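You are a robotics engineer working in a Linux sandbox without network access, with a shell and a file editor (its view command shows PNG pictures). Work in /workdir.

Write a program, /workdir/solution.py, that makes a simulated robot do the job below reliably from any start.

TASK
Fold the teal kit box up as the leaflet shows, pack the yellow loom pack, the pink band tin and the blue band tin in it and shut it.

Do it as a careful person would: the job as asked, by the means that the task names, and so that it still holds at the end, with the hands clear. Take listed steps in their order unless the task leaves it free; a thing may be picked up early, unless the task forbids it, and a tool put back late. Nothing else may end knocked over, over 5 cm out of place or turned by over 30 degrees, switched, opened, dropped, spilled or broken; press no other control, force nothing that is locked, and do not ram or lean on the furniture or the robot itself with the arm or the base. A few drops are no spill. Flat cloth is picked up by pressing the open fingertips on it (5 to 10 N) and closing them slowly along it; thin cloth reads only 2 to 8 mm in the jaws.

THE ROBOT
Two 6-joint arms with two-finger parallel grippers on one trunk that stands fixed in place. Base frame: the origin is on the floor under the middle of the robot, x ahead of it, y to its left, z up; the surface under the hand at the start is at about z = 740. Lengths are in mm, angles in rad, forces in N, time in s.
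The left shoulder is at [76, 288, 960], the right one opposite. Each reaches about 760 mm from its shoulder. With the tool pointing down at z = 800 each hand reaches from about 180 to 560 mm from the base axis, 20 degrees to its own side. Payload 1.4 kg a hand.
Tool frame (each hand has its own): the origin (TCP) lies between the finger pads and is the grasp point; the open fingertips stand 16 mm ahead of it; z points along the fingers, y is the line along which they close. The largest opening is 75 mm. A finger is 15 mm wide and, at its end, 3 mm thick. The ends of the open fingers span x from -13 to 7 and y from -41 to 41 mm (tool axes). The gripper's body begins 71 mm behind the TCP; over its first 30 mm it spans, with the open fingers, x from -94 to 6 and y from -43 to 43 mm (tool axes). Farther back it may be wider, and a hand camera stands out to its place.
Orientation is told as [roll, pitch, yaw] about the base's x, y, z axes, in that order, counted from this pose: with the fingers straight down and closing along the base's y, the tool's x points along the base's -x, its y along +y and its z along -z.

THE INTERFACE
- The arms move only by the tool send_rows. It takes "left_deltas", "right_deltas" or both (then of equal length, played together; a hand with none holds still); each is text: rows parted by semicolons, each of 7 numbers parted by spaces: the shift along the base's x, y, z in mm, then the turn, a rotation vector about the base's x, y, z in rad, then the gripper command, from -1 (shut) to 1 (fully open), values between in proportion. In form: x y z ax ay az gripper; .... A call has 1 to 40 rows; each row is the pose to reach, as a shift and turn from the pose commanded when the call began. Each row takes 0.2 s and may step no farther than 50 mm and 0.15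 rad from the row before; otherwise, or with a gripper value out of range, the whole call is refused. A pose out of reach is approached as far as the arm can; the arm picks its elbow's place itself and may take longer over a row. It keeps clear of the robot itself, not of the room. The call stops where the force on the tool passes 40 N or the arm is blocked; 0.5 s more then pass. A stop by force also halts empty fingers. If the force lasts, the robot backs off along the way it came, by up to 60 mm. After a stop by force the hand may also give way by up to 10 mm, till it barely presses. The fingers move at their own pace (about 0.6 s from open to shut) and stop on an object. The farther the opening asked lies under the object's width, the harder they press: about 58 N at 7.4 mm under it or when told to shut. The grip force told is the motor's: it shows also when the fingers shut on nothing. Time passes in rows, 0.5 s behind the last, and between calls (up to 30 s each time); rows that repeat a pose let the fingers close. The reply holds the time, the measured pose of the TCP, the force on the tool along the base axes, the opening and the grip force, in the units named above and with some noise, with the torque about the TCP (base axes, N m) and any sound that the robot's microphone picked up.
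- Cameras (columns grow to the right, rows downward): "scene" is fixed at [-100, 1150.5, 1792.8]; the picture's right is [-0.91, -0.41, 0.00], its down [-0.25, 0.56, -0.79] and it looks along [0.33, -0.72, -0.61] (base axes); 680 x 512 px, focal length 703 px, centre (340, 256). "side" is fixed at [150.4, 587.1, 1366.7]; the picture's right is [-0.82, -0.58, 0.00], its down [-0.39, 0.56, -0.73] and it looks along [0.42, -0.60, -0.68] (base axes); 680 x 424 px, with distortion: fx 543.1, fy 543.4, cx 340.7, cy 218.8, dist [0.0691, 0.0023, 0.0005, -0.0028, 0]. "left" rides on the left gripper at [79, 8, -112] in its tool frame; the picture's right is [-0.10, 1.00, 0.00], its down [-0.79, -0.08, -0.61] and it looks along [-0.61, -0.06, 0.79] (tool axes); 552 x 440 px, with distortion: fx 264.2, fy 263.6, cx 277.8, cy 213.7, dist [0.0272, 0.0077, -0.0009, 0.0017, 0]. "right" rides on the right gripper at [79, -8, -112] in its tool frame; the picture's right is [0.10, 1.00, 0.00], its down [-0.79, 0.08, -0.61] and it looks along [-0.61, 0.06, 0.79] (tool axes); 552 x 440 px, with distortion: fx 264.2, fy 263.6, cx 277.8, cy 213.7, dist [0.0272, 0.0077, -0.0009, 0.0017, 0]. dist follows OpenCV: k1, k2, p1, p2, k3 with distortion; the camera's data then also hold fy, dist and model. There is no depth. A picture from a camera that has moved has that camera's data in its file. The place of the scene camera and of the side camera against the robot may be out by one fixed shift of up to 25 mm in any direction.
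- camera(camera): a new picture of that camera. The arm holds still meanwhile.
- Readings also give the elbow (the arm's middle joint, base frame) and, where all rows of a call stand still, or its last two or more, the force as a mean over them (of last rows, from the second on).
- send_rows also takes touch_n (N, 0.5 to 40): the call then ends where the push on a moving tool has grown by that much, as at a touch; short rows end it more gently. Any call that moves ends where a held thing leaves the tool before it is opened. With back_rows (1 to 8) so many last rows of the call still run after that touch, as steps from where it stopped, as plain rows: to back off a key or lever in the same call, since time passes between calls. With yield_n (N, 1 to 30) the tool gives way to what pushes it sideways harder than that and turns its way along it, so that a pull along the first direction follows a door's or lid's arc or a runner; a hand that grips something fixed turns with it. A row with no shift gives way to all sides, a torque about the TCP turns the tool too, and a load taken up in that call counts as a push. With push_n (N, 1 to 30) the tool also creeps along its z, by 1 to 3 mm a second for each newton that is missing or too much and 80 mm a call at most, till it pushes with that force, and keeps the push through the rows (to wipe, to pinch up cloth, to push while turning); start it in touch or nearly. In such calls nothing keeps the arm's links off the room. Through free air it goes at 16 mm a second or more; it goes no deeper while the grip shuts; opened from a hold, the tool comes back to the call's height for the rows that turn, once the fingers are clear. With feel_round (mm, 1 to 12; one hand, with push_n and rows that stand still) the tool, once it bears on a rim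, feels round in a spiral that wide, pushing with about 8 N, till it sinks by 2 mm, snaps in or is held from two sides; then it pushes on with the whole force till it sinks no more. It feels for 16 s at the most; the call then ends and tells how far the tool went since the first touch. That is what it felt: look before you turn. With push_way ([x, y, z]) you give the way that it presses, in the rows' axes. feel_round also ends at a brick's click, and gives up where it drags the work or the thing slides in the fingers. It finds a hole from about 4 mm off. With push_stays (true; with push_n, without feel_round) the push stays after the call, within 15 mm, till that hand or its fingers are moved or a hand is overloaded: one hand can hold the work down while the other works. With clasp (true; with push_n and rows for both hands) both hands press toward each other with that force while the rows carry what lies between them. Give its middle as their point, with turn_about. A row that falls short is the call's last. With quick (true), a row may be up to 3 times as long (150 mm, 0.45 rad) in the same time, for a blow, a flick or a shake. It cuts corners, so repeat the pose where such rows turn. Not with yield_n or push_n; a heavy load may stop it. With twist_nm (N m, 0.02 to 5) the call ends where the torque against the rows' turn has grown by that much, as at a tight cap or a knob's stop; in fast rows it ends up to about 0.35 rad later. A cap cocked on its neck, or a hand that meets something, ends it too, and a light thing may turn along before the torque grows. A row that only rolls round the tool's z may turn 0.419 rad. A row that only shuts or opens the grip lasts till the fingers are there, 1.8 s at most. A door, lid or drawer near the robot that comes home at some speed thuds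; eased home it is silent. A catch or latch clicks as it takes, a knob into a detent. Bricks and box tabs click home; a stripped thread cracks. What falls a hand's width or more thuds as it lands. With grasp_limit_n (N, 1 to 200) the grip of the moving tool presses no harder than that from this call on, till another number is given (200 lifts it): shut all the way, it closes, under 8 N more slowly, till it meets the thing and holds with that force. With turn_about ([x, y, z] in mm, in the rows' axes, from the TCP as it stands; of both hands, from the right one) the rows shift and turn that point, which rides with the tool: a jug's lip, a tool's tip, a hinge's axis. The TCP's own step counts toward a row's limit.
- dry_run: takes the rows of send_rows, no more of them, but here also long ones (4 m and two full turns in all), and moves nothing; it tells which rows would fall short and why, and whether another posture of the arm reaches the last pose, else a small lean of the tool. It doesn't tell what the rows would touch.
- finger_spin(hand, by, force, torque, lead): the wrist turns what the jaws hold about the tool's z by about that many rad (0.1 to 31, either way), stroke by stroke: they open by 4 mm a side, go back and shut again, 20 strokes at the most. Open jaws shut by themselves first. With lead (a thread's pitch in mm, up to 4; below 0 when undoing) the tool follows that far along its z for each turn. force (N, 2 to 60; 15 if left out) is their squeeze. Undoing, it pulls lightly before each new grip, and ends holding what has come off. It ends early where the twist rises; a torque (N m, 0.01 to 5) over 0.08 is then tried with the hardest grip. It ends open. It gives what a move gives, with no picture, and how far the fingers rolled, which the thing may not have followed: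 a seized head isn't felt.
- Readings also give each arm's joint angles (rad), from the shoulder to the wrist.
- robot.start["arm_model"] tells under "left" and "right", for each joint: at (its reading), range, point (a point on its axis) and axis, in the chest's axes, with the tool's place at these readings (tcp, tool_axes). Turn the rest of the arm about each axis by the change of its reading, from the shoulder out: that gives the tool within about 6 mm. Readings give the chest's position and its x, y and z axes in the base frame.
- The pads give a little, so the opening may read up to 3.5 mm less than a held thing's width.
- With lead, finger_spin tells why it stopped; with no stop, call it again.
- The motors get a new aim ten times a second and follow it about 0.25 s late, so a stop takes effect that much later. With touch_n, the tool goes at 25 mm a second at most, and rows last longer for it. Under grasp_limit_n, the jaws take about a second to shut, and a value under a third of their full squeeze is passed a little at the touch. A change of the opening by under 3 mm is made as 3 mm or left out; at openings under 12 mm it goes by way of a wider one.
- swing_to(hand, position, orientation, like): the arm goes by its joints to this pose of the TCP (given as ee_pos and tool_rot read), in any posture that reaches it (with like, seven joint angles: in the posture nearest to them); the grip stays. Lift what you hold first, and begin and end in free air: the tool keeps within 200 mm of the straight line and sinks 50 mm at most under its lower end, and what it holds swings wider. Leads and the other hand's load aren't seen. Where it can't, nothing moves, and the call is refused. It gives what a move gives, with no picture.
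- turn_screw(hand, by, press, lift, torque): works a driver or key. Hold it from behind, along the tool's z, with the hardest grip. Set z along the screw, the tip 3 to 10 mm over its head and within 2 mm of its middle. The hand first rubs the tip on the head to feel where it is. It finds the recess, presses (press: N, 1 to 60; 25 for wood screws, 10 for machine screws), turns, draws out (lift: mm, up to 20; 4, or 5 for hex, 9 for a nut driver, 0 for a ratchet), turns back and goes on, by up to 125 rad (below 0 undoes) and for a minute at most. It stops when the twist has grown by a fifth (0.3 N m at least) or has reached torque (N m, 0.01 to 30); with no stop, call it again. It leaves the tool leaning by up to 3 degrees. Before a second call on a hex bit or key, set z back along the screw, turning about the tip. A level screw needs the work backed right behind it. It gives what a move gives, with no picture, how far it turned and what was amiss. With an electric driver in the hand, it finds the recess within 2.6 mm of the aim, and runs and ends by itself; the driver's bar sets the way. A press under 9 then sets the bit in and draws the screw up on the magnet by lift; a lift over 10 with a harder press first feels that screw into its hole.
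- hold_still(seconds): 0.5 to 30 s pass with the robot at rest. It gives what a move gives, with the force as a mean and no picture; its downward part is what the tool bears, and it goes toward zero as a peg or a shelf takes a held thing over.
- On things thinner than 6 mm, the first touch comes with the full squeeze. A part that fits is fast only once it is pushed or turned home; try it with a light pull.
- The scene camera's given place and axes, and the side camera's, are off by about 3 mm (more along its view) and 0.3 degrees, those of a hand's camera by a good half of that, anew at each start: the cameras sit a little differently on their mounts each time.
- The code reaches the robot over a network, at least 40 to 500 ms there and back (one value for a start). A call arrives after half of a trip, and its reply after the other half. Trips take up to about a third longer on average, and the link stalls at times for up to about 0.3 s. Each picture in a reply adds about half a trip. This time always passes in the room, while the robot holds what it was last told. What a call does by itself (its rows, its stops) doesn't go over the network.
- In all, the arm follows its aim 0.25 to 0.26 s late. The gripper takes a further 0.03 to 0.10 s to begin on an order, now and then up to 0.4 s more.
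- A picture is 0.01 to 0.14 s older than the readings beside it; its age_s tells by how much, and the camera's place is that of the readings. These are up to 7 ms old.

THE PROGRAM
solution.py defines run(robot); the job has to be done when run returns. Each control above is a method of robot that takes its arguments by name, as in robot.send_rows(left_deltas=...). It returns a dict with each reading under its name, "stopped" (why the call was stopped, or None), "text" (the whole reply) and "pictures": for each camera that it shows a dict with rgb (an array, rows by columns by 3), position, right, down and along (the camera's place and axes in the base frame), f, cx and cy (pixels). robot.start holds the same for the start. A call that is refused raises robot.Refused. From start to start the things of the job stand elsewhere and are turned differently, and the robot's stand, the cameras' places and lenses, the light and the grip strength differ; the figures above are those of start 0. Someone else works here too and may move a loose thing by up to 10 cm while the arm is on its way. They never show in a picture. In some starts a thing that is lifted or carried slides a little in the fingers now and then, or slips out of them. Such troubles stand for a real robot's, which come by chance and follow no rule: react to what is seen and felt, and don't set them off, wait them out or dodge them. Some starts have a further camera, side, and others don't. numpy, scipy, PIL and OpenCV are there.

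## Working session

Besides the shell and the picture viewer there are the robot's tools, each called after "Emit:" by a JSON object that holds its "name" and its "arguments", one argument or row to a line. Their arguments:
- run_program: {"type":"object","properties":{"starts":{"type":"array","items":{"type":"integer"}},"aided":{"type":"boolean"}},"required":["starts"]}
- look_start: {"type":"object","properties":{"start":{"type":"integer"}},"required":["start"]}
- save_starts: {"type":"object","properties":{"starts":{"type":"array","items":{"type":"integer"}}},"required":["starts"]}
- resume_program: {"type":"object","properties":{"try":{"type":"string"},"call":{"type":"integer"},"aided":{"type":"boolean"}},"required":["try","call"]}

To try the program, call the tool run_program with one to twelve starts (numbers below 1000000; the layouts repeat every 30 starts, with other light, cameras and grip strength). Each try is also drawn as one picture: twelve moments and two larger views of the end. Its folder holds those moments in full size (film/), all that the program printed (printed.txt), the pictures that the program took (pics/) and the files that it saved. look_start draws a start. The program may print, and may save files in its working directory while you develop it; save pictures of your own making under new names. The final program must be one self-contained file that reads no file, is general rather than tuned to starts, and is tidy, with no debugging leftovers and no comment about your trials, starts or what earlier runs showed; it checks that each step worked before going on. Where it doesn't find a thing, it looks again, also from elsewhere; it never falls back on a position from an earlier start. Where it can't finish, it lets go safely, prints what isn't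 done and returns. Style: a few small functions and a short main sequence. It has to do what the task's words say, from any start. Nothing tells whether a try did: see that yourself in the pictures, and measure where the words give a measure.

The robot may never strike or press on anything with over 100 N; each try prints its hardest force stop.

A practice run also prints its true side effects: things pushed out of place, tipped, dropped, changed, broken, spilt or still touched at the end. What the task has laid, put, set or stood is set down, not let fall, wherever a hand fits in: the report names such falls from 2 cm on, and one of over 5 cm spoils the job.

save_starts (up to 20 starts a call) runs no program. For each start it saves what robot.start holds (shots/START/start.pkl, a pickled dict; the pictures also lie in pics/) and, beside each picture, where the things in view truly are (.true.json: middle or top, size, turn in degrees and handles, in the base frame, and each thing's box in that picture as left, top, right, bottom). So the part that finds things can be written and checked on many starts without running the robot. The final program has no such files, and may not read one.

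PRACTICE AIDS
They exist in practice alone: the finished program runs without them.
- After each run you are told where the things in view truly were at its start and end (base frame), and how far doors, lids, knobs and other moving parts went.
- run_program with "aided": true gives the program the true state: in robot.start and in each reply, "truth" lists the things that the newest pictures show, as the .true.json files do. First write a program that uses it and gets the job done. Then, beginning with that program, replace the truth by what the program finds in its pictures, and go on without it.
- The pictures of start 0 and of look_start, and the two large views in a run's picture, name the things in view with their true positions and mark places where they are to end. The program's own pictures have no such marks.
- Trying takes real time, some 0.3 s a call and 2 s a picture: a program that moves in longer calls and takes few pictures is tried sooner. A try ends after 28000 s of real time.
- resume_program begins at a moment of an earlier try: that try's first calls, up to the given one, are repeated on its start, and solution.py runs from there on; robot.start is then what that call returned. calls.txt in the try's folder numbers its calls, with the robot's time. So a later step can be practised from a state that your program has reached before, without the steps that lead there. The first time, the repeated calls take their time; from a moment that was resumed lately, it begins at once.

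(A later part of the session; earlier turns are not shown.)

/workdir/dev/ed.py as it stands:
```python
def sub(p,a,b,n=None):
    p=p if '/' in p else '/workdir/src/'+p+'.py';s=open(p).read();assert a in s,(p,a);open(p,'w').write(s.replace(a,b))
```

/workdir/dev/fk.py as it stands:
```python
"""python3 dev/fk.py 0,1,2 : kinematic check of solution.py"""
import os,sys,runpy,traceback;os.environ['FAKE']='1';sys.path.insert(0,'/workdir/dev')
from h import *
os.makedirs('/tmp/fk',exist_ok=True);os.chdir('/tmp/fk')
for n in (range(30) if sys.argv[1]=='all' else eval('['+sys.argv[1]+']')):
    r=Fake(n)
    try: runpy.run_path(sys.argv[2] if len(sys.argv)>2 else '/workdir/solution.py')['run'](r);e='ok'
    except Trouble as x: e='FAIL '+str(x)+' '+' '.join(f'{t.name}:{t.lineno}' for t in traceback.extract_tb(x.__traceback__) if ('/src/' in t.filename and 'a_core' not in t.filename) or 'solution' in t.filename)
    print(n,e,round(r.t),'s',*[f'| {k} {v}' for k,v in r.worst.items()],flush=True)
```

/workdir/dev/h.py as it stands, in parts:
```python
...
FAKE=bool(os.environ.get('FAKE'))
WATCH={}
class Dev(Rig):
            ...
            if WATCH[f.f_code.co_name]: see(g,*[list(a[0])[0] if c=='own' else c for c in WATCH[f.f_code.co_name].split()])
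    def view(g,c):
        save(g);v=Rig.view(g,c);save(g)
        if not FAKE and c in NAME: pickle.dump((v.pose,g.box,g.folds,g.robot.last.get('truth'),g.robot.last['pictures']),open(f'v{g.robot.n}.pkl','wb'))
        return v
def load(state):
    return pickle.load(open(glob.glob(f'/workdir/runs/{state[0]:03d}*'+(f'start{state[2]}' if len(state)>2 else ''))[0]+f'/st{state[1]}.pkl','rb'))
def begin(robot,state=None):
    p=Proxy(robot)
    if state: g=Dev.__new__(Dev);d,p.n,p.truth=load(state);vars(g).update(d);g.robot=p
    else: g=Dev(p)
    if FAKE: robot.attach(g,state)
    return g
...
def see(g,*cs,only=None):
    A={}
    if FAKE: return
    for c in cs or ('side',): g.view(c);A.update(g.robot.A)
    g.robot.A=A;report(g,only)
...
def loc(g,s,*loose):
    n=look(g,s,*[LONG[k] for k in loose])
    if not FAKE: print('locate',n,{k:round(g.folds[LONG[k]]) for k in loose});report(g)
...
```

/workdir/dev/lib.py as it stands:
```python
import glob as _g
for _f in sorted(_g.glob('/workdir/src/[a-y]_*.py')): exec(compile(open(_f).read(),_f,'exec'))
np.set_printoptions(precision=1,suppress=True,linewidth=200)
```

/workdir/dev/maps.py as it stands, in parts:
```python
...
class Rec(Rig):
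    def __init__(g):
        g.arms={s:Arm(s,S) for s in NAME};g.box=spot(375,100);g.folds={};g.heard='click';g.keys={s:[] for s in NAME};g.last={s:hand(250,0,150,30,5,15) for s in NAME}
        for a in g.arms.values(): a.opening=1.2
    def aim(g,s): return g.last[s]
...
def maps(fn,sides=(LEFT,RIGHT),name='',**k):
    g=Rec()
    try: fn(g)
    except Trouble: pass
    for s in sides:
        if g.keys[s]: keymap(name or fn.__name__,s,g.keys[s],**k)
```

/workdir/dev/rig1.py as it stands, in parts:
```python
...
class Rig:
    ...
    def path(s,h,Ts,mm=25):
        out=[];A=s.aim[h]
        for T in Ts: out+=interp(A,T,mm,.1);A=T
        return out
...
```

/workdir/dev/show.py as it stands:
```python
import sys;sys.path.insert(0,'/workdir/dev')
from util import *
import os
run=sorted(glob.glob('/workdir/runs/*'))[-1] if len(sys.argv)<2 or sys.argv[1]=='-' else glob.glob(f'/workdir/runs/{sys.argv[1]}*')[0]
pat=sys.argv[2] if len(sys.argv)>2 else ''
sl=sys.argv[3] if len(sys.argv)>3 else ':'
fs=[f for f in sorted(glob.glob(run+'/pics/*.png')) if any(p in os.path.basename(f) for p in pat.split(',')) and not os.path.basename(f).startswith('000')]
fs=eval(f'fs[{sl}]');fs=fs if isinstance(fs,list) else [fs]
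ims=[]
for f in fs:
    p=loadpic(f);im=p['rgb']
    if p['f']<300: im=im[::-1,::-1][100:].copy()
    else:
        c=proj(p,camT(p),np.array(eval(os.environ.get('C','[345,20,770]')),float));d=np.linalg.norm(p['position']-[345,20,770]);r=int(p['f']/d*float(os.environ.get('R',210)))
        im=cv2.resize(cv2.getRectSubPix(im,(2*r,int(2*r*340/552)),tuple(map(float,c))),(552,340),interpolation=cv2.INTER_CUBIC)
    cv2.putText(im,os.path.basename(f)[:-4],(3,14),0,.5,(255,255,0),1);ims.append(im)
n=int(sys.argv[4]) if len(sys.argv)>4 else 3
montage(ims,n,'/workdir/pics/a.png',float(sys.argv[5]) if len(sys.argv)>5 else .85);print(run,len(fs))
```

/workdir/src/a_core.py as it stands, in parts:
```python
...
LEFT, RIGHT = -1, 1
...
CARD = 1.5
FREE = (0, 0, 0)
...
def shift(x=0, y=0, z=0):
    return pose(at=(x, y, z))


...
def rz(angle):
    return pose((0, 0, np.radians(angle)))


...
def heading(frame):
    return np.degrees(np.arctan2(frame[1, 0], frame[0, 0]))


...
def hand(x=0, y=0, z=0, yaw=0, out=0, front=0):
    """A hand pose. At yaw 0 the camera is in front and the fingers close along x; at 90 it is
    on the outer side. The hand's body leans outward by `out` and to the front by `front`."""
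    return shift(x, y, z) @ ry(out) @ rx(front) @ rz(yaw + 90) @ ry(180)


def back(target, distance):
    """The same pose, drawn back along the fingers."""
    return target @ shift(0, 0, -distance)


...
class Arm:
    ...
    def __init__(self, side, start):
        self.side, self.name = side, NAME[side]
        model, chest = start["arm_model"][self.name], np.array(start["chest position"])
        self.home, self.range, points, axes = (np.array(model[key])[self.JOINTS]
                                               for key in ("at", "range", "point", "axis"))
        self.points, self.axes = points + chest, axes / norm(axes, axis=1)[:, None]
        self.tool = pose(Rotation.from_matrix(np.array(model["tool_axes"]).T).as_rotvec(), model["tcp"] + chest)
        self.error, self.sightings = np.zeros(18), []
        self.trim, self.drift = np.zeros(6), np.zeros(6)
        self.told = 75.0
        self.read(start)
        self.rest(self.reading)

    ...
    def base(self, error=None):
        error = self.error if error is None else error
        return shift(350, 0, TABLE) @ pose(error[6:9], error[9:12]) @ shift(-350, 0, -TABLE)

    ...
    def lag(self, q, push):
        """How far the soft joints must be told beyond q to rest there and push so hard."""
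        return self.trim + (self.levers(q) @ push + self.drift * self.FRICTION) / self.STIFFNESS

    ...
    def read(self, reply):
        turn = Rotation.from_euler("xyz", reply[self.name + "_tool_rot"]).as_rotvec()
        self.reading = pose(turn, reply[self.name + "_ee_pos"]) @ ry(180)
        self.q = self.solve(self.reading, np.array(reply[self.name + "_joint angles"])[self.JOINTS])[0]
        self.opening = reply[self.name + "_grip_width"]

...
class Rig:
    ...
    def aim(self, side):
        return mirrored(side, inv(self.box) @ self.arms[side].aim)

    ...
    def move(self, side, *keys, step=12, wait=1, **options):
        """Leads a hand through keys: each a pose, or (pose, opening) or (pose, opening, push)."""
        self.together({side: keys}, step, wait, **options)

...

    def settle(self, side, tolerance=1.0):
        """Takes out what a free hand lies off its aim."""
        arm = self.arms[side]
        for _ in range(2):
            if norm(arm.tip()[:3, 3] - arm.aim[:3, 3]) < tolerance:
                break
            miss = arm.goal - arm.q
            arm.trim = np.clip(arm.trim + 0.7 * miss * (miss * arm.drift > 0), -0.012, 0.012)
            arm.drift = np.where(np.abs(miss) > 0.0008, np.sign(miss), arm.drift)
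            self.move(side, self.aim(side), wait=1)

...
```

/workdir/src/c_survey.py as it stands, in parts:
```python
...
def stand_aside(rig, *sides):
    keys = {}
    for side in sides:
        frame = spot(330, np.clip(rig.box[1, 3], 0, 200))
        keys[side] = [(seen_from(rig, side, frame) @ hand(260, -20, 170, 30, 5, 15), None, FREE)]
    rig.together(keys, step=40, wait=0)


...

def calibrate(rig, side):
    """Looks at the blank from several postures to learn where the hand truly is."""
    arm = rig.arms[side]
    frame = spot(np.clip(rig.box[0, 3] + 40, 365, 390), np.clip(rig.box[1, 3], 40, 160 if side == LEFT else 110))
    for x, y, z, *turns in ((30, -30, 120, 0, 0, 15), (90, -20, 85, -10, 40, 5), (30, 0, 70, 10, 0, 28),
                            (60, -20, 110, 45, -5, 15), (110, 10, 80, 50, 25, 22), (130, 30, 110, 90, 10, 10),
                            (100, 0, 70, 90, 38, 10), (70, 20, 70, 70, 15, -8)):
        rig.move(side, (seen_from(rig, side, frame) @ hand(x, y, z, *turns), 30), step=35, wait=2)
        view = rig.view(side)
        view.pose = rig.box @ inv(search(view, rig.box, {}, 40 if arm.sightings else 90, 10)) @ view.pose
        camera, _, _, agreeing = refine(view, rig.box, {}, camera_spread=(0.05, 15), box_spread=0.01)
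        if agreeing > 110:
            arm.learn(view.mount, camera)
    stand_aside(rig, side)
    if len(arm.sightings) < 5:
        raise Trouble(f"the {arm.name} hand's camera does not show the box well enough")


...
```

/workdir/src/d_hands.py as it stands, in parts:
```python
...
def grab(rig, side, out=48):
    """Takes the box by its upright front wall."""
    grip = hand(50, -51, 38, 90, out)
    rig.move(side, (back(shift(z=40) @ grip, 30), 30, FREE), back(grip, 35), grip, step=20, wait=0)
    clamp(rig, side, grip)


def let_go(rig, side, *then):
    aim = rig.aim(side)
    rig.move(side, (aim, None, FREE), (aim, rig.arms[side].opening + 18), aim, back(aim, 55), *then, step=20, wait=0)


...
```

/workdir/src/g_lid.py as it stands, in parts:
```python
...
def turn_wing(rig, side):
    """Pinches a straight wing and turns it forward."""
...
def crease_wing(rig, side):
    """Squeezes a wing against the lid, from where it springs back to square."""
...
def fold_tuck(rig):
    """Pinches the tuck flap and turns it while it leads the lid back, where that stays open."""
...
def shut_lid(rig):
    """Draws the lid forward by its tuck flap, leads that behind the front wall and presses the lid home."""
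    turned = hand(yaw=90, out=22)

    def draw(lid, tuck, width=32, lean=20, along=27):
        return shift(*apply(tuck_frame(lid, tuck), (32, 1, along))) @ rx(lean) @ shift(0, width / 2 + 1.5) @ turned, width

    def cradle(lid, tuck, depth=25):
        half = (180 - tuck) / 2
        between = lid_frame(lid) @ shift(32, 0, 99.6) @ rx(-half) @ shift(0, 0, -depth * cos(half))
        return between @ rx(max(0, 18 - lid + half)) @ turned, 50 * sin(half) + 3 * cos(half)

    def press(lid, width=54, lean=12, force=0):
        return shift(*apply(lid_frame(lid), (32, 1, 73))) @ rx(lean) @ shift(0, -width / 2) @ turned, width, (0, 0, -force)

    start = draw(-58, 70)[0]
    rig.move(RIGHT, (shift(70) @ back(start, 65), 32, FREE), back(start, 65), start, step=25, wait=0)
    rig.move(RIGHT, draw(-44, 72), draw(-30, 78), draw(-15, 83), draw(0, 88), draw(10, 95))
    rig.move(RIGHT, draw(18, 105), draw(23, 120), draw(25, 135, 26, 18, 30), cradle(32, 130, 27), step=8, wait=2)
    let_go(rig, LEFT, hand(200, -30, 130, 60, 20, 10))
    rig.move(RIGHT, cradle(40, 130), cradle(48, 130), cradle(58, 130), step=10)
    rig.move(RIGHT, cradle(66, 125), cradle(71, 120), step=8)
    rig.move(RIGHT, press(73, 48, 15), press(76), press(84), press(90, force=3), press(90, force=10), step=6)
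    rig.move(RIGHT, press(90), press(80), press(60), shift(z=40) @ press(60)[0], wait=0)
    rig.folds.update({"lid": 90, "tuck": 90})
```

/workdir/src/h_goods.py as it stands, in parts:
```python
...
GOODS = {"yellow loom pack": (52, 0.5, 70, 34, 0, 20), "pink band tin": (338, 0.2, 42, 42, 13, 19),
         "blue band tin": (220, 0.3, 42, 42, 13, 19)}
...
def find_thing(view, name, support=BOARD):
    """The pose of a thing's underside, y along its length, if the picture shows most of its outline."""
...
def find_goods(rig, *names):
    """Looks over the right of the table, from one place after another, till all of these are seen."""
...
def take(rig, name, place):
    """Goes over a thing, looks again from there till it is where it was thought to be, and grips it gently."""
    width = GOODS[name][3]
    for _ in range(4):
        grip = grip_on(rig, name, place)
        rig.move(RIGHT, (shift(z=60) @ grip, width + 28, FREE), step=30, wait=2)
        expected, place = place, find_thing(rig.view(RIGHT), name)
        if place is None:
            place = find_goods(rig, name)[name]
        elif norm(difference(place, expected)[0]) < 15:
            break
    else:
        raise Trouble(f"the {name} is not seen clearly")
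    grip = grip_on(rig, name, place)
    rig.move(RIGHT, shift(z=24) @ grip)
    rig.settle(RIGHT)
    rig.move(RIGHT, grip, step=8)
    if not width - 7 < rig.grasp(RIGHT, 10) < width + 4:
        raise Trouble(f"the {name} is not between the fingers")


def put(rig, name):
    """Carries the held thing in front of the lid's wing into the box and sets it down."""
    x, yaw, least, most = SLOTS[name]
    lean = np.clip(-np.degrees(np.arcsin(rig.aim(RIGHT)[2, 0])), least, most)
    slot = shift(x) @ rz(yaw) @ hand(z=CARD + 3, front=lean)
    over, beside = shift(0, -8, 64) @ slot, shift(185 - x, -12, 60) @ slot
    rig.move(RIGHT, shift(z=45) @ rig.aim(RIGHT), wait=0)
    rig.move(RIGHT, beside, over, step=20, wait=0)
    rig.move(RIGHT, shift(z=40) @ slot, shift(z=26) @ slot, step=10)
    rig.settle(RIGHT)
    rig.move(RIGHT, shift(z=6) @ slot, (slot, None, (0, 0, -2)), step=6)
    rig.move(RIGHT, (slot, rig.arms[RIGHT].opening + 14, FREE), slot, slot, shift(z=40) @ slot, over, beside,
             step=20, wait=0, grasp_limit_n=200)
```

```bash
cd /workdir; cat runs/099_start2/printed.txt | head -52;  C=[390,70,770] R=160 python3 dev/show.py - side,right : 3 .75
```

```text
yellow loom pack 0.81 pink band tin 0.67 blue band tin 0.62 yellow loom pack [ 503. -269.  748.] 174
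[401] take:88 r aim [339. 123.  72.] at [338.5 123.8  73.4] F [ 0.  -0.  -0.5] w 63.0
yellow loom pack 0.87 [404] take:97 r aim [343. 121.  36.] at [343.4 120.8  37.6] F [ 0.2  0.  -0.6] w 63.0
[406] take:98 r aim [343. 121.  36.] at [343.1 120.2  35. ] F [-0.2 -0.1  0.3] w 63.0
[408] take:98 r aim [343. 121.  36.] at [342.2 122.1  37.3] F [ 0.1  0.1 -0.5] w 63.0
[410] take:99 r aim [343. 121.  12.] at [343.2 120.5  12.1] F [ 0.1 -0.1 -0.1] w 63.0
[412] take:100 r aim [343. 121.  12.] at [342.7 120.4  12.5] F [ 0.1  0.1 -0.2] w 33.1
[414] take:100 r aim [343. 121.  12.] at [342.7 120.4  12.5] F [ 0.1  0.1 -0.2] w 33.1
[416] put:110 r aim [343. 121.  57.] at [342.5 120.7  55.6] F [0.1 0.1 0.5] w 33.1
[418] put:111 r aim [ 0.  -8.  68.5] at [ 2.2 -9.8 67.4] F [-0.1  0.1  0.1] w 33.1
[420] put:112 r aim [ 0.   0.  30.5] at [-0.9 -1.4 42. ] F [-1.1  1.2 -4.2] w 33.3
[422] put:113 r aim [ 0.   0.  30.5] at [ 3.5 -0.8 24.3] F [ 0.1 -0.5  1.9] w 33.3
[424] put:113 r aim [ 0.   0.  30.5] at [-0.1 -0.5 26.3] F [ 0.3 -0.3  1.6] w 33.3
[426] put:114 r aim [0.  0.  4.5] at [-3.   0.2  8.4] F [ 0.   0.4 -3.1] w 33.3
[428] put:115 r aim [185.  -12.   64.5] at [183.8 -10.1  61.1] F [ 0.5 -0.8  3. ] w 47.1
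[429] box [-2.  7.  0.] -2 tilt 0 bw=90 fw=90 l=-43 low=90 lwt=95 rbe=89 riw=90 rlw=95 rwt=89 tf=72
pink band tin [ 353. -247.  748.] 0
[431] take:88 r aim [317. -27.  72.] at [318.5 -26.2  69.3] F [-0.2 -1.   3.1] w 69.8
pink band tin 0.71 [434] take:97 r aim [319. -27.  36.] at [319.6 -24.8  34. ] F [-0.2 -1.2  3.4] w 69.8
[436] take:98 r aim [319. -27.  36.] at [319.6 -26.7  33.5] F [-0.2 -1.   3.1] w 69.8
[438] take:98 r aim [319. -27.  36.] at [319.6 -28.6  34.6] F [-0.1 -0.3  1. ] w 69.8
[440] take:99 r aim [319. -27.  12.] at [319.  -27.8  12.5] F [ 0.   0.3 -1.1] w 69.8
[442] take:100 r aim [319. -27.  12.] at [320.1 -28.6  12.6] F [-0.3  0.4 -1.5] w 40.9
[444] take:100 r aim [319. -27.  12.] at [320.1 -28.6  12.5] F [-0.3  0.4 -1.3] w 40.9
[446] put:110 r aim [319. -27.  57.] at [319.4 -27.8  56.3] F [-0.3 -0.1  0.4] w 40.9
[448] put:111 r aim [-46.   -8.   68.5] at [-45.3  -8.1  65.9] F [ 0.3 -0.4  0.8] w 40.9
[450] put:112 r aim [-46.    0.   30.5] at [-46.2  -0.1  28.1] F [ 0.5 -0.1  0.8] w 40.9
[452] put:113 r aim [-46.    0.   30.5] at [-45.4   0.4  28.9] F [ 0.2 -0.2  0.5] w 40.9
[454] put:113 r aim [-46.    0.   30.5] at [-45.1   0.2  29.1] F [ 0.2 -0.1  0.3] w 40.9
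[456] put:114 r aim [-46.    0.    4.5] at [-44.1  -1.7   3.7] F [-0.4  0.4 -2.2] w 40.9
[458] put:115 r aim [185.  -12.   64.5] at [184.8 -11.   63.2] F [ 0.3 -0.1  1. ] w 54.6
[459] box [-3.  3.  0.] -2 tilt 0 bw=90 fw=89 l=-42 low=90 lwt=95 rbe=89 riw=90 rlw=95 rwt=89 tf=72
blue band tin [ 427. -259.  748.] 0
[461] take:88 r aim [329.  47.  72.] at [328.7  48.4  71.7] F [ 0.  -0.1  0.4] w 69.6
blue band tin 0.66 [464] take:97 r aim [329.  47.  36.] at [329.8  47.5  35.2] F [ 0.  -0.4  0.5] w 69.6
[466] take:98 r aim [329.  47.  36.] at [328.7  46.1  34.5] F [ 0.  -0.1  0.9] w 69.6
[468] take:98 r aim [329.  47.  36.] at [329.2  47.3  35.6] F [0.  0.2 0.3] w 69.6
[470] take:99 r aim [329.  47.  12.] at [328.3  47.2  11.7] F [ 0.1 -0.1  0.3] w 69.6
[472] take:100 r aim [329.  47.  12.] at [328.8  46.1  11.3] F [ 0.  -0.1  0.4] w 40.9
[474] take:100 r aim [329.  47.  12.] at [328.8  46.1  11.3] F [ 0.  -0.1  0.4] w 40.9
[476] put:110 r aim [329.  47.  57.] at [328.8  46.3  54.6] F [ 0.1 -0.2  1.5] w 40.9
[478] put:111 r aim [46.  -8.  68.5] at [44.3 -8.8 67. ] F [ 0.3 -0.1  0.6] w 40.9
[480] put:112 r aim [46.   0.  30.5] at [46.4  0.4 28.4] F [ 0.3 -0.2  0.8] w 40.9
[482] put:113 r aim [46.   0.  30.5] at [44.8  0.7 31.6] F [-0.1 -0.  -0.3] w 40.9
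[484] put:113 r aim [46.   0.  30.5] at [49.4 -2.7 27.3] F [ 0.2 -0.   0.8] w 40.9
[486] put:114 r aim [46.   0.   4.5] at [48.2 -2.1  2.9] F [ 0.1  0.1 -1.7] w 40.9
[488] put:115 r aim [185.  -12.   64.5] at [183.9 -10.9  62.9] F [0.  0.  1.2] w 55.4
[489] box [-3.  4.  0.] -2 tilt 0 bw=90 fw=89 l=-42 low=90 lwt=95 rbe=89 riw=90 rlw=94 rwt=89 tf=72
[492] box [-3.  4.  0.] -2 tilt 0 bw=90 fw=89 l=-42 liw=84 llw=94 lwt=95 riw=90 rlw=94 row=89 rwt=89 tf=72
Traceback (most recent call last):
/workdir/runs/099_start2 8
```

View /workdir/pics/a.png

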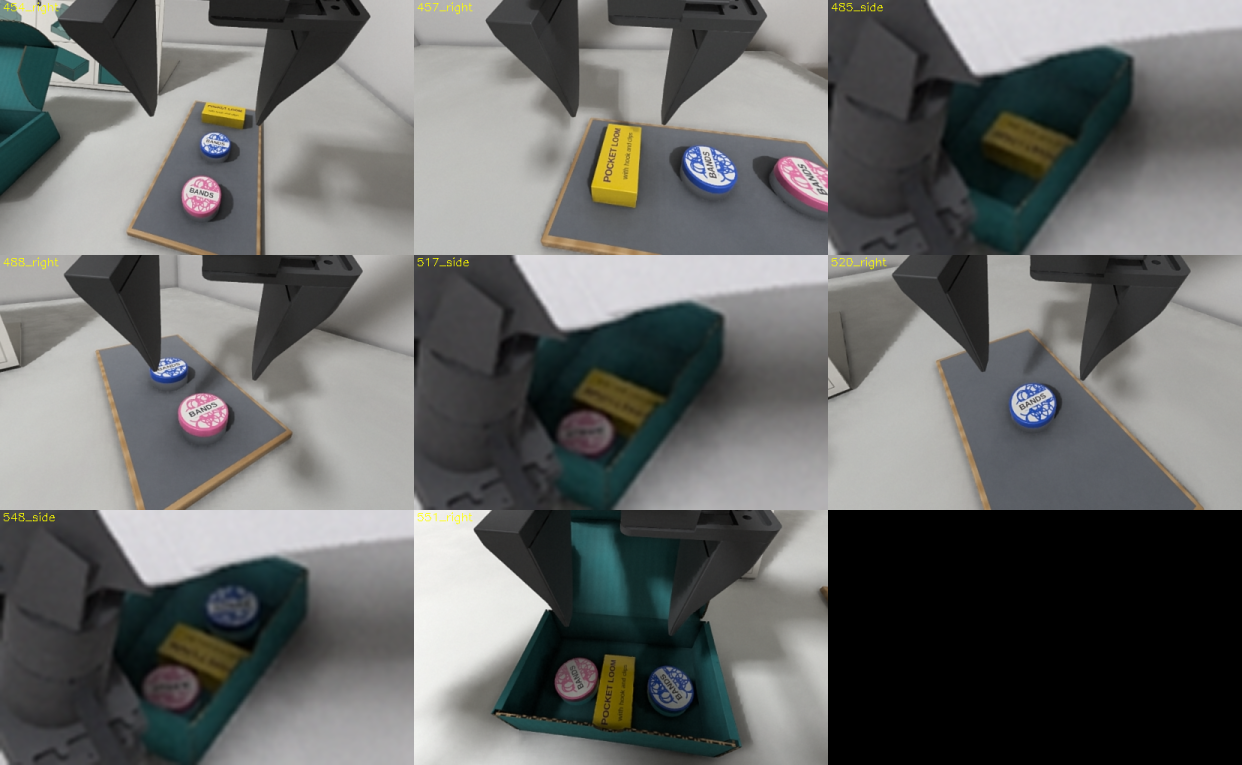

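```bash
cd /workdir; python3 - <<'E'
import sys;sys.path.insert(0,'dev')
from ed import sub
p='src/a_core.py';s=open(p).read()
a=s.index('    def settle');b=s.index('    def view')
s=s[:a]+s[b:]
s=s.replace("self.trim, self.drift = np.zeros(6), np.zeros(6)","self.drift = np.zeros(6)").replace("return self.trim + (self","return (self")
open(p,'w').write(s)
sub('dev/h.py','-a.trim','')
sub('h_goods','''    rig.move(RIGHT, shift(z=24) @ grip)
    rig.settle(RIGHT)
    rig.move(RIGHT, grip, step=8)
''','''    rig.move(RIGHT, shift(z=30) @ grip, grip, step=8)
''')
p='src/h_goods.py';s=open(p).read()
a=s.index('    slot = shift(x) @ rz')
s=s[:a]+'''    slot = shift(x, 3) @ rz(yaw) @ hand(z=CARD + 3, front=lean)
    over, beside = shift(z=64) @ slot, shift(185 - x, -20, 60) @ slot
    rig.move(RIGHT, shift(z=45) @ rig.aim(RIGHT), wait=0)
    rig.move(RIGHT, beside, shift(0, -15) @ over, over, step=20)
    rig.move(RIGHT, shift(z=6) @ slot, (slot, None, (0, 0, -2)), step=7)
    rig.move(RIGHT, (slot, rig.arms[RIGHT].opening + 14, FREE), slot, slot, shift(z=40) @ slot, shift(0, -15) @ over, beside,
             step=20, wait=0, grasp_limit_n=200)
'''
open(p,'w').write(s)
E
cat > solution.py <<'E'
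import sys;sys.path.insert(0,'/workdir/dev')
from h import *
WATCH.update(put='',shut_lid='scene')
def run(robot):
    lib.DEBUG=True
    g=begin(robot,(97,390,2))
    let_go(g,LEFT);stand_aside(g,LEFT);loc(g,RIGHT,'l')
    P=find_goods(g,*GOODS) if not FAKE else {}
    for k in P:
        take(g,k,P[k]);put(g,k)
    g.move(RIGHT,(hand(0,10,120,0,0,5),75),step=30,wait=2);v=g.view(RIGHT)
    for k in P:
        p=find_thing(v,k,CARD);print(None if p is None else (inv(g.box)@p)[:3,3])
    loc(g,RIGHT,'l');loc(g,LEFT,'l');grab(g,LEFT,54);shut_lid(g);stand_aside(g,RIGHT);see(g,'scene')
E
HIT=1 python3 dev/fk.py 2
```

```text
2 ok 53 s | run:11r joint2 | shut_lid:72r beam11 | shut_lid:73r beam21
```

```bash
cd /workdir; sed -i 's/        for a in g.arms.values(): a.opening=1.2/        for a in g.arms.values(): a.opening=1.2/; s/r\[3\]<18/r[3]<30/' dev/maps.py; cat > /tmp/t2.py <<'E'
import sys;sys.path.insert(0,'/workdir/dev')
from maps import *
maps(shut_lid,(RIGHT,),xs=(375,390,405),ys=(50,90,125),yaws=(-10,0,10,20))
def lid(g): turn_wing(g,RIGHT);crease_wing(g,RIGHT);fold_tuck(g)
maps(lid,(RIGHT,),xs=(360,375,390),ys=(50,90,125),yaws=(-10,0,10,20))
maps(lambda g:crease_wing(g,LEFT),(LEFT,),xs=(360,375,390),ys=(50,90,140,200),yaws=(-10,0,10,20))
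E
python3 /tmp/t2.py; grep -n "" src/g_lid.py | sed -n 66,75p
```

```text
shut_lid right yaws (-10, 0, 10, 20)
  375   50   44(4:67 )b5     41(4:67 )b12    35(4:67 )b22    28(4:67 )    
  375   90   41(4:67 )b7     37(4:67 )b14    30(4:67 )b25   -99(x:67 )    
  375  125   36(4:67 )b9     31(4:67 )b16   -99(x:67 )      -99(x:67 )    
  390   50   43(4:67 )b18    38(4:67 )b25    32(4:67 )       23(4:67 )    
  390   90   39(4:67 )b21    34(4:67 )b28    16(3:67 )      -99(x:67 )    
  390  125   33(4:67 )b22   -99(x:67 )      -99(x:67 )      -99(x:67 )    
  405   50   41(4:67 )       36(4:67 )       28(4:67 )      -99(x:67 )    
  405   90   36(4:67 )       30(4:67 )      -99(x:67 )      -99(x:67 )    
  405  125   24(3:67 )      -99(x:67 )      -99(x:67 )      -99(x:67 )    
lid right yaws (-10, 0, 10, 20)
  360   50   18(6:22 )       23(4:22 )       24(4:19 )       12(4:19 )    
  360   90   12(4:22 )       16(4:22 )       19(4:22 )       11(4:19 )    
  360  125    3(4:22 )        6(4:22 )        8(4:22 )        7(4:19 )    
  375   50   18(4:22 )       22(4:22 )       22(4:19 )        8(4:19 )    
  375   90   10(4:22 )       14(4:22 )       16(4:22 )        5(4:19 )    
  375  125   -1(4:22 )        1(4:22 )        3(4:22 )      -69(3:43 )b-15
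  390   50   17(4:22 )       20(4:22 )       19(4:19 )        2(4:19 )    
  390   90    8(4:22 )       11(4:22 )       14(4:22 )       -6(4:19 )    
  390  125   -9(4:22 )      -99(x:22 )      -99(x:22 )      -99(x:19 )    
<lambda> left yaws (-10, 0, 10, 20)
  360   50   16(6:34 )       28(6:34 )       41(6:31 )       38(3:34 )    
  360   90    8(6:31 )       19(6:34 )       30(6:34 )       41(3:34 )    
  360  140   -1(6:31 )        8(6:31 )       18(6:31 )       29(6:34 )    
  360  200  -11(6:34 )       -3(6:34 )        5(6:31 )       14(6:31 )    
  375   50   16(6:34 )       28(6:34 )       41(6:31 )       41(3:34 )    
  375   90    9(6:31 )       19(6:34 )       31(6:34 )       44(6:31 )    
  375  140   -0(6:34 )        9(6:31 )       19(6:31 )       30(6:34 )    
  375  200  -10(6:34 )       -2(6:34 )        6(6:31 )       16(6:31 )    
  390   50   16(6:34 )       28(6:34 )       41(6:31 )       45(3:34 )    
  390   90    9(6:31 )       19(6:34 )       31(6:34 )       44(5:31 )    
  390  140    0(6:34 )        9(6:31 )       20(6:34 )       31(6:34 )    
  390  200   -9(6:34 )       -1(6:34 )        7(6:31 )       17(6:31 )    
66:    start = draw(-58, 70)[0]
67:    rig.move(RIGHT, (shift(70) @ back(start, 65), 32, FREE), back(start, 65), start, step=25, wait=0)
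68:    rig.move(RIGHT, draw(-44, 72), draw(-30, 78), draw(-15, 83), draw(0, 88), draw(10, 95))
69:    rig.move(RIGHT, draw(18, 105), draw(23, 120), draw(25, 135, 26, 18, 30), cradle(32, 130, 27), step=8, wait=2)
70:    let_go(rig, LEFT, hand(200, -30, 130, 60, 20, 10))
71:    rig.move(RIGHT, cradle(40, 130), cradle(48, 130), cradle(58, 130), step=10)
72:    rig.move(RIGHT, cradle(66, 125), cradle(71, 120), step=8)
73:    rig.move(RIGHT, press(73, 48, 15), press(76), press(84), press(90, force=3), press(90, force=10), step=6)
74:    rig.move(RIGHT, press(90), press(80), press(60), shift(z=40) @ press(60)[0], wait=0)
75:    rig.folds.update({"lid": 90, "tuck": 90})
```

```bash
cd /workdir; cat > /tmp/t2.py <<'E'
import sys;sys.path.insert(0,'/workdir/dev')
from maps import *
import glob
for f in sorted(glob.glob('/workdir/runs/0[6-9]*/')):
    fs=sorted(glob.glob(f+'st*.pkl'),key=lambda s:int(s.split('/st')[-1][:-4]))
    if not fs or 'start2/' in f and '097' not in f: continue
    try: d,_,tr=pickle.load(open(fs[-1],'rb'))
    except Exception as e: continue
    if 'arms' not in d: continue
    print(f,'box',d['box'][:2,3],round(heading(d['box'])),'true',tr['teal kit box']['centre'][:2],tr['teal kit box']['yaw'])
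    for s,a in d['arms'].items():
        own=inv(a.base())@d['box'];print('   ',s,np.degrees(a.error[:9]),a.error[9:12],'own',own[:2,3],round(heading(own),1))
E
python3 /tmp/t2.py
```

```text
/workdir/runs/070_start17/ box [350.2 111.2] -73 true [349.0, 111.0] -73.0
    -1 [-0.4 -0.2  0.7  0.2 -3.4  2.5  0.6 -0.3  0.6] [11.7  8.1  0.6] own [339.6 103.2] -73.5
    1 [ 0.   0.2  0.7  1.2  1.  -4.6 -0.4 -1.1  0.2] [9.2 6.  1.4] own [341.4 105.2] -73.1
/workdir/runs/070_start18/ box [312.  127.7] -107 true [320.0, 117.0] -107.0
    -1 [-0.2  0.1  0.6 -0.6 -1.4 -0.9  0.2 -0.7  0.3] [-2.4 13.1  2. ] own [315.1 114.8] -107.5
    1 [ 0.   0.4  0.6 -1.  -1.1  3.1 -0.7 -0.9 -0.3] [-2.5  8.1  4.7] own [313.7 119.4] -106.8
/workdir/runs/070_start29/ box [330.8   0.2] -99 true [346.0, 20.0] -99.0
    -1 [ 0.2  0.1  0.6 -0.6  0.   0.5  0.3 -0.7  0.5] [-10.7 -16.9   2.9] own [341.6  17.1] -99.4
    1 [-0.  -0.2  1.6 -0.1  1.3  1.2 -0.5 -0.6  0.6] [ -5.2 -18.    4.8] own [336.2  18.4] -99.5
/workdir/runs/071_start14/ box [343.7 246.6] -96 true [342.0, 259.0] -96.0
    -1 [-0.2 -0.5  0.6  1.7 -2.6  1.8  0.3 -0.6  0.5] [14.1 -3.9 -3. ] own [331.7 250.6] -96.7
    1 [-0.2  0.3  0.9  0.4  0.2  2.1 -0.5 -0.8  0.2] [  8.9 -11.6   3.7] own [335.4 258.3] -96.3
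/workdir/runs/072_start14/ box [343.7 246.6] -96 true [342.0, 259.0] -96.0
    -1 [-0.2 -0.5  0.6  1.7 -2.6  1.8  0.3 -0.6  0.5] [14.1 -3.9 -3. ] own [331.7 250.6] -96.7
    1 [-0.2  0.3  0.9  0.4  0.2  2.1 -0.5 -0.8  0.2] [  8.9 -11.6   3.7] own [335.4 258.3] -96.3
/workdir/runs/073_start0/ box [387.8 150.2] -82 true [386.0, 154.0] -82.0
    -1 [ 0.   0.3  0.6  0.6  0.8 -0.8  0.3 -0.9 -0.2] [ 9.6 -7.1  1. ] own [377.6 157.4] -82.1
    1 [-0.1  0.1  0.9  0.2  0.7 -1.5 -0.7 -1.1  0.1] [ 5.6 -0.4  2. ] own [382.5 150.6] -82.4
/workdir/runs/073_start14/ box [378.2 241.5] -83 true [376.0, 255.0] -83.0
    -1 [-0.2 -0.4  0.6  1.7 -2.6  1.8  0.3 -0.6  0.5] [14.1 -4.  -3.1] own [366.2 245.3] -83.9
    1 [-0.2  0.3  0.9  0.3  0.2  2.1 -0.5 -0.8  0.2] [  8.7 -11.7   3.8] own [370.3 253.1] -83.6
/workdir/runs/074_start14/ box [378.2 241.5] -83 true [382.0, 257.0] -87.0
    -1 [-0.2 -0.4  0.6  1.7 -2.6  1.8  0.3 -0.6  0.5] [14.1 -4.  -3.1] own [366.2 245.3] -83.9
    1 [-0.2  0.3  0.9  0.3  0.2  2.1 -0.5 -0.8  0.2] [  8.7 -11.7   3.8] own [370.3 253.1] -83.6
/workdir/runs/075_start14/ box [344.8 247.7] -90 true [343.0, 261.0] -90.0
    -1 [-0.2 -0.4  0.6  1.7 -2.6  1.8  0.3 -0.6  0.5] [14.1 -4.  -3.1] own [332.8 251.9] -90.8
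    1 [-0.2  0.3  0.9  0.3  0.2  2.1 -0.5 -0.8  0.2] [  8.7 -11.7   3.8] own [336.9 259.5] -90.5
/workdir/runs/076_start14/ box [416.1 191.1] -80 true [386.0, 198.0] -85.0
    -1 [-0.2 -0.4  0.6  1.7 -2.6  1.8  0.3 -0.6  0.5] [14.1 -4.  -3.1] own [403.7 194.6] -80.3
    1 [-0.2  0.3  0.9  0.3  0.2  2.1 -0.5 -0.8  0.2] [  8.7 -11.7   3.8] own [408.  202.6] -80.0
/workdir/runs/077_start14/ box [415.9 172.3] -73 true [379.0, 176.0] -79.0
    -1 [-0.2 -0.4  0.6  1.7 -2.6  1.8  0.3 -0.6  0.5] [14.1 -4.  -3.1] own [403.3 175.8] -73.0
    1 [-0.2  0.3  0.9  0.3  0.2  2.1 -0.5 -0.8  0.2] [  8.7 -11.7   3.8] own [407.7 183.8] -72.7
/workdir/runs/078_start14/ box [382.2 161.6] -79 true [400.0, 177.0] -85.0
    -1 [-0.2 -0.4  0.6  1.7 -2.6  1.8  0.3 -0.6  0.5] [14.1 -4.  -3.1] own [369.6 165.4] -79.7
    1 [-0.2  0.3  0.9  0.3  0.2  2.1 -0.5 -0.8  0.2] [  8.7 -11.7   3.8] own [374.1 173.2] -79.4
/workdir/runs/079_start14/ box [330.9 186.6] -84 true [329.0, 199.0] -84.0
    -1 [-0.2 -0.4  0.6  1.7 -2.6  1.8  0.3 -0.6  0.5] [14.1 -4.  -3.1] own [318.4 190.9] -84.1
    1 [-0.2  0.3  0.9  0.3  0.2  2.1 -0.5 -0.8  0.2] [  8.7 -11.7   3.8] own [322.8 198.4] -83.8
/workdir/runs/080_start14/ box [330.9 186.6] -84 true [329.0, 200.0] -84.0
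    -1 [-0.2 -0.4  0.6  1.7 -2.6  1.8  0.3 -0.6  0.5] [14.1 -4.  -3.1] own [318.4 190.9] -84.1
    1 [-0.2  0.3  0.9  0.3  0.2  2.1 -0.5 -0.8  0.2] [  8.7 -11.7   3.8] own [322.8 198.4] -83.8
/workdir/runs/081_start14/ box [330.9 186.6] -84 true [330.0, 200.0] -84.0
    -1 [-0.2 -0.4  0.6  1.7 -2.6  1.8  0.3 -0.6  0.5] [14.1 -4.  -3.1] own [318.4 190.9] -84.1
    1 [-0.2  0.3  0.9  0.3  0.2  2.1 -0.5 -0.8  0.2] [  8.7 -11.7   3.8] own [322.8 198.4] -83.8
/workdir/runs/082_start14/ box [330.9 186.6] -84 true [331.0, 200.0] -85.0
    -1 [-0.2 -0.4  0.6  1.7 -2.6  1.8  0.3 -0.6  0.5] [14.1 -4.  -3.1] own [318.4 190.9] -84.1
    1 [-0.2  0.3  0.9  0.3  0.2  2.1 -0.5 -0.8  0.2] [  8.7 -11.7   3.8] own [322.8 198.4] -83.8
/workdir/runs/083_start14/ box [388. 182.] -82 true [375.0, 191.0] -79.0
    -1 [-0.2 -0.4  0.6  1.7 -2.6  1.8  0.3 -0.6  0.5] [14.1 -4.  -3.1] own [375.5 185.8] -82.6
    1 [-0.2  0.3  0.9  0.3  0.2  2.1 -0.5 -0.8  0.2] [  8.7 -11.7   3.8] own [379.9 193.6] -82.3
/workdir/runs/084_start14/ box [390.4 180.4] -80 true [384.0, 191.0] -80.0
    -1 [-0.2 -0.4  0.6  1.7 -2.6  1.8  0.3 -0.6  0.5] [14.1 -4.  -3.1] own [377.9 184.1] -80.6
    1 [-0.2  0.3  0.9  0.3  0.2  2.1 -0.5 -0.8  0.2] [  8.7 -11.7   3.8] own [382.3 192. ] -80.4
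/workdir/runs/085_start14/ box [390.4 180.4] -80 true [395.0, 196.0] -82.0
    -1 [-0.2 -0.4  0.6  1.7 -2.6  1.8  0.3 -0.6  0.5] [14.1 -4.  -3.1] own [377.9 184.1] -80.6
    1 [-0.2  0.3  0.9  0.3  0.2  2.1 -0.5 -0.8  0.2] [  8.7 -11.7   3.8] own [382.3 192. ] -80.4
/workdir/runs/097_start2/ box [380.  70.] -90 true [391.0, 85.0] -91.0
    -1 [ 0.1 -0.1  0.3  0.2  0.5  3.6  0.4 -0.3  0.5] [ -5.6 -12.7  -0.3] own [386.2  82.4] -90.5
    1 [-0.   0.6  0.4  3.3  1.3 -0.8 -0.8 -0.6  1. ] [ 10.5 -13.7   0.2] own [371.   83.4] -91.0
```

```bash
cd /workdir; python3 - <<'E'
import sys;sys.path.insert(0,'dev')
from ed import sub
sub('g_lid','''    start = draw(-58, 70)[0]
    rig.move(RIGHT, (shift(70) @ back(start, 65), 32, FREE), back(start, 65), start, step=25, wait=0)
''','''    start = draw(rig.folds["lid"] - 12, 70)[0]
    rig.move(RIGHT, (shift(140, -70) @ start, 32, FREE), shift(130) @ start, start, step=25, wait=0)
''')
sub('c_survey','''        calibrate(rig, side)
''','''        calibrate(rig, side)
    # The box was only roughly found: what both arms agree on as their offset is rather the box's.
    common = np.zeros(18)
    common[8:11] = np.mean([arm.error[8:11] for arm in rig.arms.values()], 0)
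    rig.box = inv(rig.arms[LEFT].base(common)) @ rig.box
    for arm in rig.arms.values():
        arm.error = arm.error - common
        arm.aim = arm.tcp(arm.goal) @ TIP
''')
sub('dev/maps.py',"g.folds={};","g.folds={'lid':-44};")
E
cat > /tmp/t2.py <<'E'
import sys;sys.path.insert(0,'/workdir/dev')
from maps import *
src=open('/workdir/src/g_lid.py').read()
for out in (22,30):
    exec(src.replace('out=22','out=%d'%out))
    maps(shut_lid,(RIGHT,),xs=(380,395,410),ys=(50,90,130),yaws=(-10,0,10,20))
E
python3 /tmp/t2.py
```

```text
shut_lid right yaws (-10, 0, 10, 20)
  380   50   50(4:68 )b10    44(3:72 )b16    40(3:72 )b27    31(6:67 )    
  380   90   46(4:68 )b12    41(4:67 )b19    33(4:67 )b30   -99(x:67 )    
  380  130   38(4:67 )b13    21(3:67 )b21   -99(x:67 )      -99(x:67 )    
  395   50   48(4:68 )b23    44(4:67 )b30    37(4:67 )       26(3:67 )    
  395   90   43(4:67 )b25    37(4:67 )      -99(x:67 )      -99(x:67 )    
  395  130   32(3:67 )b27   -99(x:67 )      -99(x:67 )      -99(x:67 )    
  410   50   46(4:67 )       40(4:67 )       31(4:67 )      -99(x:67 )    
  410   90   39(4:67 )       26(3:67 )      -99(x:67 )      -99(x:67 )    
  410  130  -99(x:67 )      -99(x:67 )      -99(x:67 )      -99(x:67 )    
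shut_lid right yaws (-10, 0, 10, 20)
  380   50   42(3:72 )b10    37(3:72 )b21    35(3:72 )       27(6:67 )    
  380   90   52(3:72 )b12    46(3:72 )b23    42(6:67 )       25(3:67 )    
  380  130   53(4:68 )b14    46(4:67 )b25    23(3:67 )      -99(x:67 )    
  395   50   44(3:72 )b24    39(3:72 )       37(6:67 )       27(6:67 )    
  395   90   54(3:72 )b26    48(3:72 )       38(3:67 )      -99(x:67 )    
  395  130   50(4:67 )b27    38(3:67 )      -99(x:67 )      -99(x:67 )    
  410   50   46(3:72 )       42(3:72 )       36(6:67 )       12(3:67 )    
  410   90   53(4:67 )       45(4:67 )       21(3:67 )      -99(x:67 )    
  410  130   46(3:67 )       21(3:67 )      -99(x:67 )      -99(x:67 )    
```

```bash
cd /workdir; sed -i 's/turned = hand(yaw=90, out=22)/turned = hand(yaw=90, out=29)/' src/g_lid.py; sed -i "s/grab(g,LEFT,54);shut_lid/grab(g,LEFT,54);carry(g,LEFT,spot(400,70,2));shut_lid/; s/hand(0,10,120,0,0,5)/hand(0,10,110,0,0,8)/" solution.py;  HIT=1 python3 dev/fk.py 2
```

```text
2 ok 58 s
```

Emit:
{"name": "resume_program", "arguments": {
  "try": "097_start2",
  "call": 390,
  "aided": true
}}

```text
start 2: the program ran to its end; ended at 718 s after 104 calls; force stops 0; side effects: none; picture: runs/100_start2/film.png
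truly, at the start (base frame, mm): teal kit box middle [277.0, 108.0, 741.0], turned -106.0 degrees; yellow loom pack middle [504.0, -254.0, 758.0], turned -99.0 degrees; teal kit box inside top [281.0, 107.0, 742.0], turned -106.0 degrees; pink band tin middle [356.0, -231.0, 757.0], turned -99.0 degrees; blue band tin middle [430.0, -243.0, 757.0], turned -99.0 degrees; teal kit box back wall middle [350.0, 87.0, 741.0], turned to -0.0 degrees (shut 90.0, open 0.0); party goods board middle [430.0, -243.0, 744.0], turned -99.0 degrees; teal kit box right back ear middle [319.0, -13.0, 741.0], turned to 0.0 degrees (shut 90.0, open 0.0); teal kit box lid middle [422.0, 66.0, 741.0], turned to -0.0 degrees (shut 90.0, open 0.0); teal kit box right outer wall middle [246.0, 2.0, 741.0], turned to -0.0 degrees (shut 90.0, open 0.0); teal kit box left back ear middle [378.0, 189.0, 741.0], turned to 0.0 degrees (shut 90.0, open 0.0); teal kit box right lid wing middle [397.0, -26.0, 741.0], turned to 0.0 degrees (shut 90.0, open 0.0); teal kit box front wall middle [204.0, 130.0, 741.0], turned to 0.0 degrees (shut 90.0, open 0.0); teal kit box left outer wall middle [308.0, 215.0, 741.0], turned to -0.0 degrees (shut 90.0, open 0.0); teal kit box right wall top middle [239.0, -24.0, 741.0], turned to -0.0 degrees (shut 90.0, open 0.0); teal kit box left lid wing middle [450.0, 158.0, 741.0], turned to 0.0 degrees (shut 90.0, open 0.0)
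truly, at the end (base frame, mm): teal kit box middle [404.0, 84.0, 741.0], turned -90.0 degrees; yellow loom pack middle [398.0, 86.0, 752.0], turned 1.0 degrees; teal kit box inside top [408.0, 84.0, 742.0], turned -90.0 degrees; pink band tin middle [401.0, 129.0, 751.0], turned 38.0 degrees; blue band tin middle [400.0, 39.0, 751.0], turned 38.0 degrees; teal kit box left wall top middle [404.0, 168.0, 791.0], turned to 94.8 degrees (shut 90.0, open 0.0); teal kit box left outer wall middle [404.0, 171.0, 766.0], turned to 89.5 degrees (shut 90.0, open 0.0); teal kit box left lid wing middle [403.0, 162.0, 771.0], turned to 88.8 degrees (shut 90.0, open 0.0); teal kit box left inner wall middle [404.0, 165.0, 766.0], turned to 84.4 degrees (shut 90.0, open 0.0); party goods board middle [430.0, -243.0, 744.0], turned -99.0 degrees; teal kit box lid middle [404.0, 84.0, 789.0], turned to 91.1 degrees (shut 90.0, open 0.0); teal kit box front wall middle [353.0, 85.0, 766.0], turned to 89.2 degrees (shut 90.0, open 0.0); teal kit box tuck flap middle [355.0, 84.0, 765.0], turned to 88.4 degrees (shut 90.0, open 0.0); teal kit box right wall top middle [404.0, 1.0, 791.0], turned to 89.2 degrees (shut 90.0, open 0.0); teal kit box back wall middle [454.0, 84.0, 766.0], turned to 91.3 degrees (shut 90.0, open 0.0); teal kit box right outer wall middle [404.0, -2.0, 766.0], turned to 89.5 degrees (shut 90.0, open 0.0)
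truly, parts that move: teal kit box back wall turns from 90 (shut) to 0 (open) degrees: -0 at the start, -0 to 91.4 on the way, 91.3 at the end; teal kit box right back ear turns from 90 (shut) to 0 (open) degrees: 0 at the start, 0 to 89.4 on the way, 89.4 at the end; teal kit box lid turns from 90 (shut) to 0 (open) degrees: -0 at the start, -43.8 to 91.1 on the way, 91.1 at the end; teal kit box right outer wall turns from 90 (shut) to 0 (open) degrees: -0 at the start, -0 to 89.5 on the way, 89.5 at the end; teal kit box left back ear turns from 90 (shut) to 0 (open) degrees: 0 at the start, 0 to 89.5 on the way, 89.5 at the end; teal kit box right lid wing turns from 90 (shut) to 0 (open) degrees: 0 at the start, 0 to 94.6 on the way, 94.5 at the end; teal kit box front wall turns from 90 (shut) to 0 (open) degrees: 0 at the start, 0 to 90.7 on the way, 89.2 at the end; teal kit box left outer wall turns from 90 (shut) to 0 (open) degrees: -0 at the start, -0 to 89.5 on the way, 89.5 at the end
0.3  0.7] w 40.9
[430] put:109 r aim [-46.    3.   68.5] at [-45.1   1.9  69.7] F [-0.3  0.3 -0.6] w 40.9
[432] put:110 r aim [-46.    3.    4.5] at [-42.3   0.4   4.1] F [-0.6  0.4 -2.6] w 40.9
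[434] put:111 r aim [185.  -17.   64.5] at [186.9 -20.   64.6] F [-0.2  0.5 -1.2] w 55.0
blue band tin 0.66 [445] put:108 r aim [331.   41.2  57. ] at [331.3  39.3  55.5] F [-0.1 -0.1  0.8] w 40.9
[447] put:109 r aim [46.   3.  68.5] at [44.5  0.3 70. ] F [-0.   0.4 -0.6] w 40.9
[449] put:110 r aim [46.   3.   4.5] at [48.3  0.   3.1] F [-0.4  0.4 -1.8] w 40.9
[451] put:111 r aim [185.  -17.   64.5] at [184.4 -16.8  64.5] F [0.1 0.2 0.1] w 55.4
yellow loom pack 0.82 [-8.1  6.4  1.5]
pink band tin 0.6 [-51.1   8.6   1.5]
blue band tin 0.6 [40.9  6.2  1.5]
locate 218 {'l': -41}
[457] box [ 0. -0.  0.] -1 tilt 0 bw=89 fw=89 l=-44 lwt=95 rbe=89 riw=90 rlw=95 row=89 rwt=89 tf=72
locate 368 {'l': -40}
[460] box [-4.  0.  0.] 0 tilt 0 lbe=89 liw=84 llw=91 low=90 lwt=95 rbe=89 riw=90 rlw=95 row=89 rwt=89
[470] shut_lid:67 r aim [ 32.  138.8 143.8] at [ 32.4 137.3 144.1] F [ 0.2 -0.5 -0.5] w 32.1
[471] box [-3. -3.  0.] -1 tilt 0 bw=89 fw=91 l=-43 lbe=89 liw=84 llw=91 low=90 lwt=95 riw=90 rlw=95 tf=72
[473] shut_lid:68 r aim [ 32.   23.8 148.8] at [ 31.2  28.9 155.7] F [-0.8  0.2 -1.3] w 32.1
[474] box [-3. -3.  0.] -1 tilt 0 bw=91 fw=91 l=14 lbe=89 liw=84 llw=91 low=90 lwt=95 rlw=95 rwt=89 tf=87
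[476] shut_lid:69 r aim [ 32.    1.2 110.9] at [ 28.5   3.3 117.3] F [-0.5  0.7 -1.6] w 22.6
[477] box [-3. -3.  0.] -1 tilt 0 fw=91 l=29 lbe=89 liw=84 llw=91 low=90 lwt=95 riw=90 rlw=95 rwt=89 tf=135
[481] shut_lid:71 r aim [ 32.  -21.1  84.5] at [ 28.3 -18.6  91.8] F [-0.9  1.1 -2.1] w 22.6
[482] box [-4. -1.  0.] -1 tilt 0 bw=90 fw=91 l=53 llw=88 lwt=95 rbe=89 riw=90 rlw=95 row=90 rwt=89 tf=133
[484] shut_lid:72 r aim [ 32.  -29.   66.8] at [ 27.7 -27.   73.7] F [-0.9  1.4 -1.9] w 26.1
[485] box [-5.  1.  0.] -1 tilt 0 bw=91 fw=91 l=67 llw=88 lwt=95 rbe=89 riw=90 rlw=95 row=90 rwt=89 tf=125
[487] shut_lid:73 r aim [ 32.  -48.4  46.1] at [ 33.9 -50.3  42.8] F [ 0.1 -0.5 -8.7] w 54.6
[488] box [ 1. -4.  0.] -2 tilt 0 bw=91 fw=89 l=91 llw=89 lwt=95 rbe=89 riw=90 rlw=94 row=90 rwt=89 tf=88
[490] shut_lid:74 r aim [ 32.  -38.1 122.5] at [ 33.  -38.2 122.4] F [-0.2  0.4 -0.2] w 54.3
[491] box [ 1. -4.  0.] -2 tilt 0 bw=91 fw=89 l=91 llw=89 lwt=95 rbe=89 riw=90 rlw=94 row=90 rwt=89 tf=88
[494] box [ 1. -4.  0.] -2 tilt 0 bw=91 fw=89 l=91 lbe=90 liw=84 llw=89 low=90 lwt=95 rwt=89 tf=88
```

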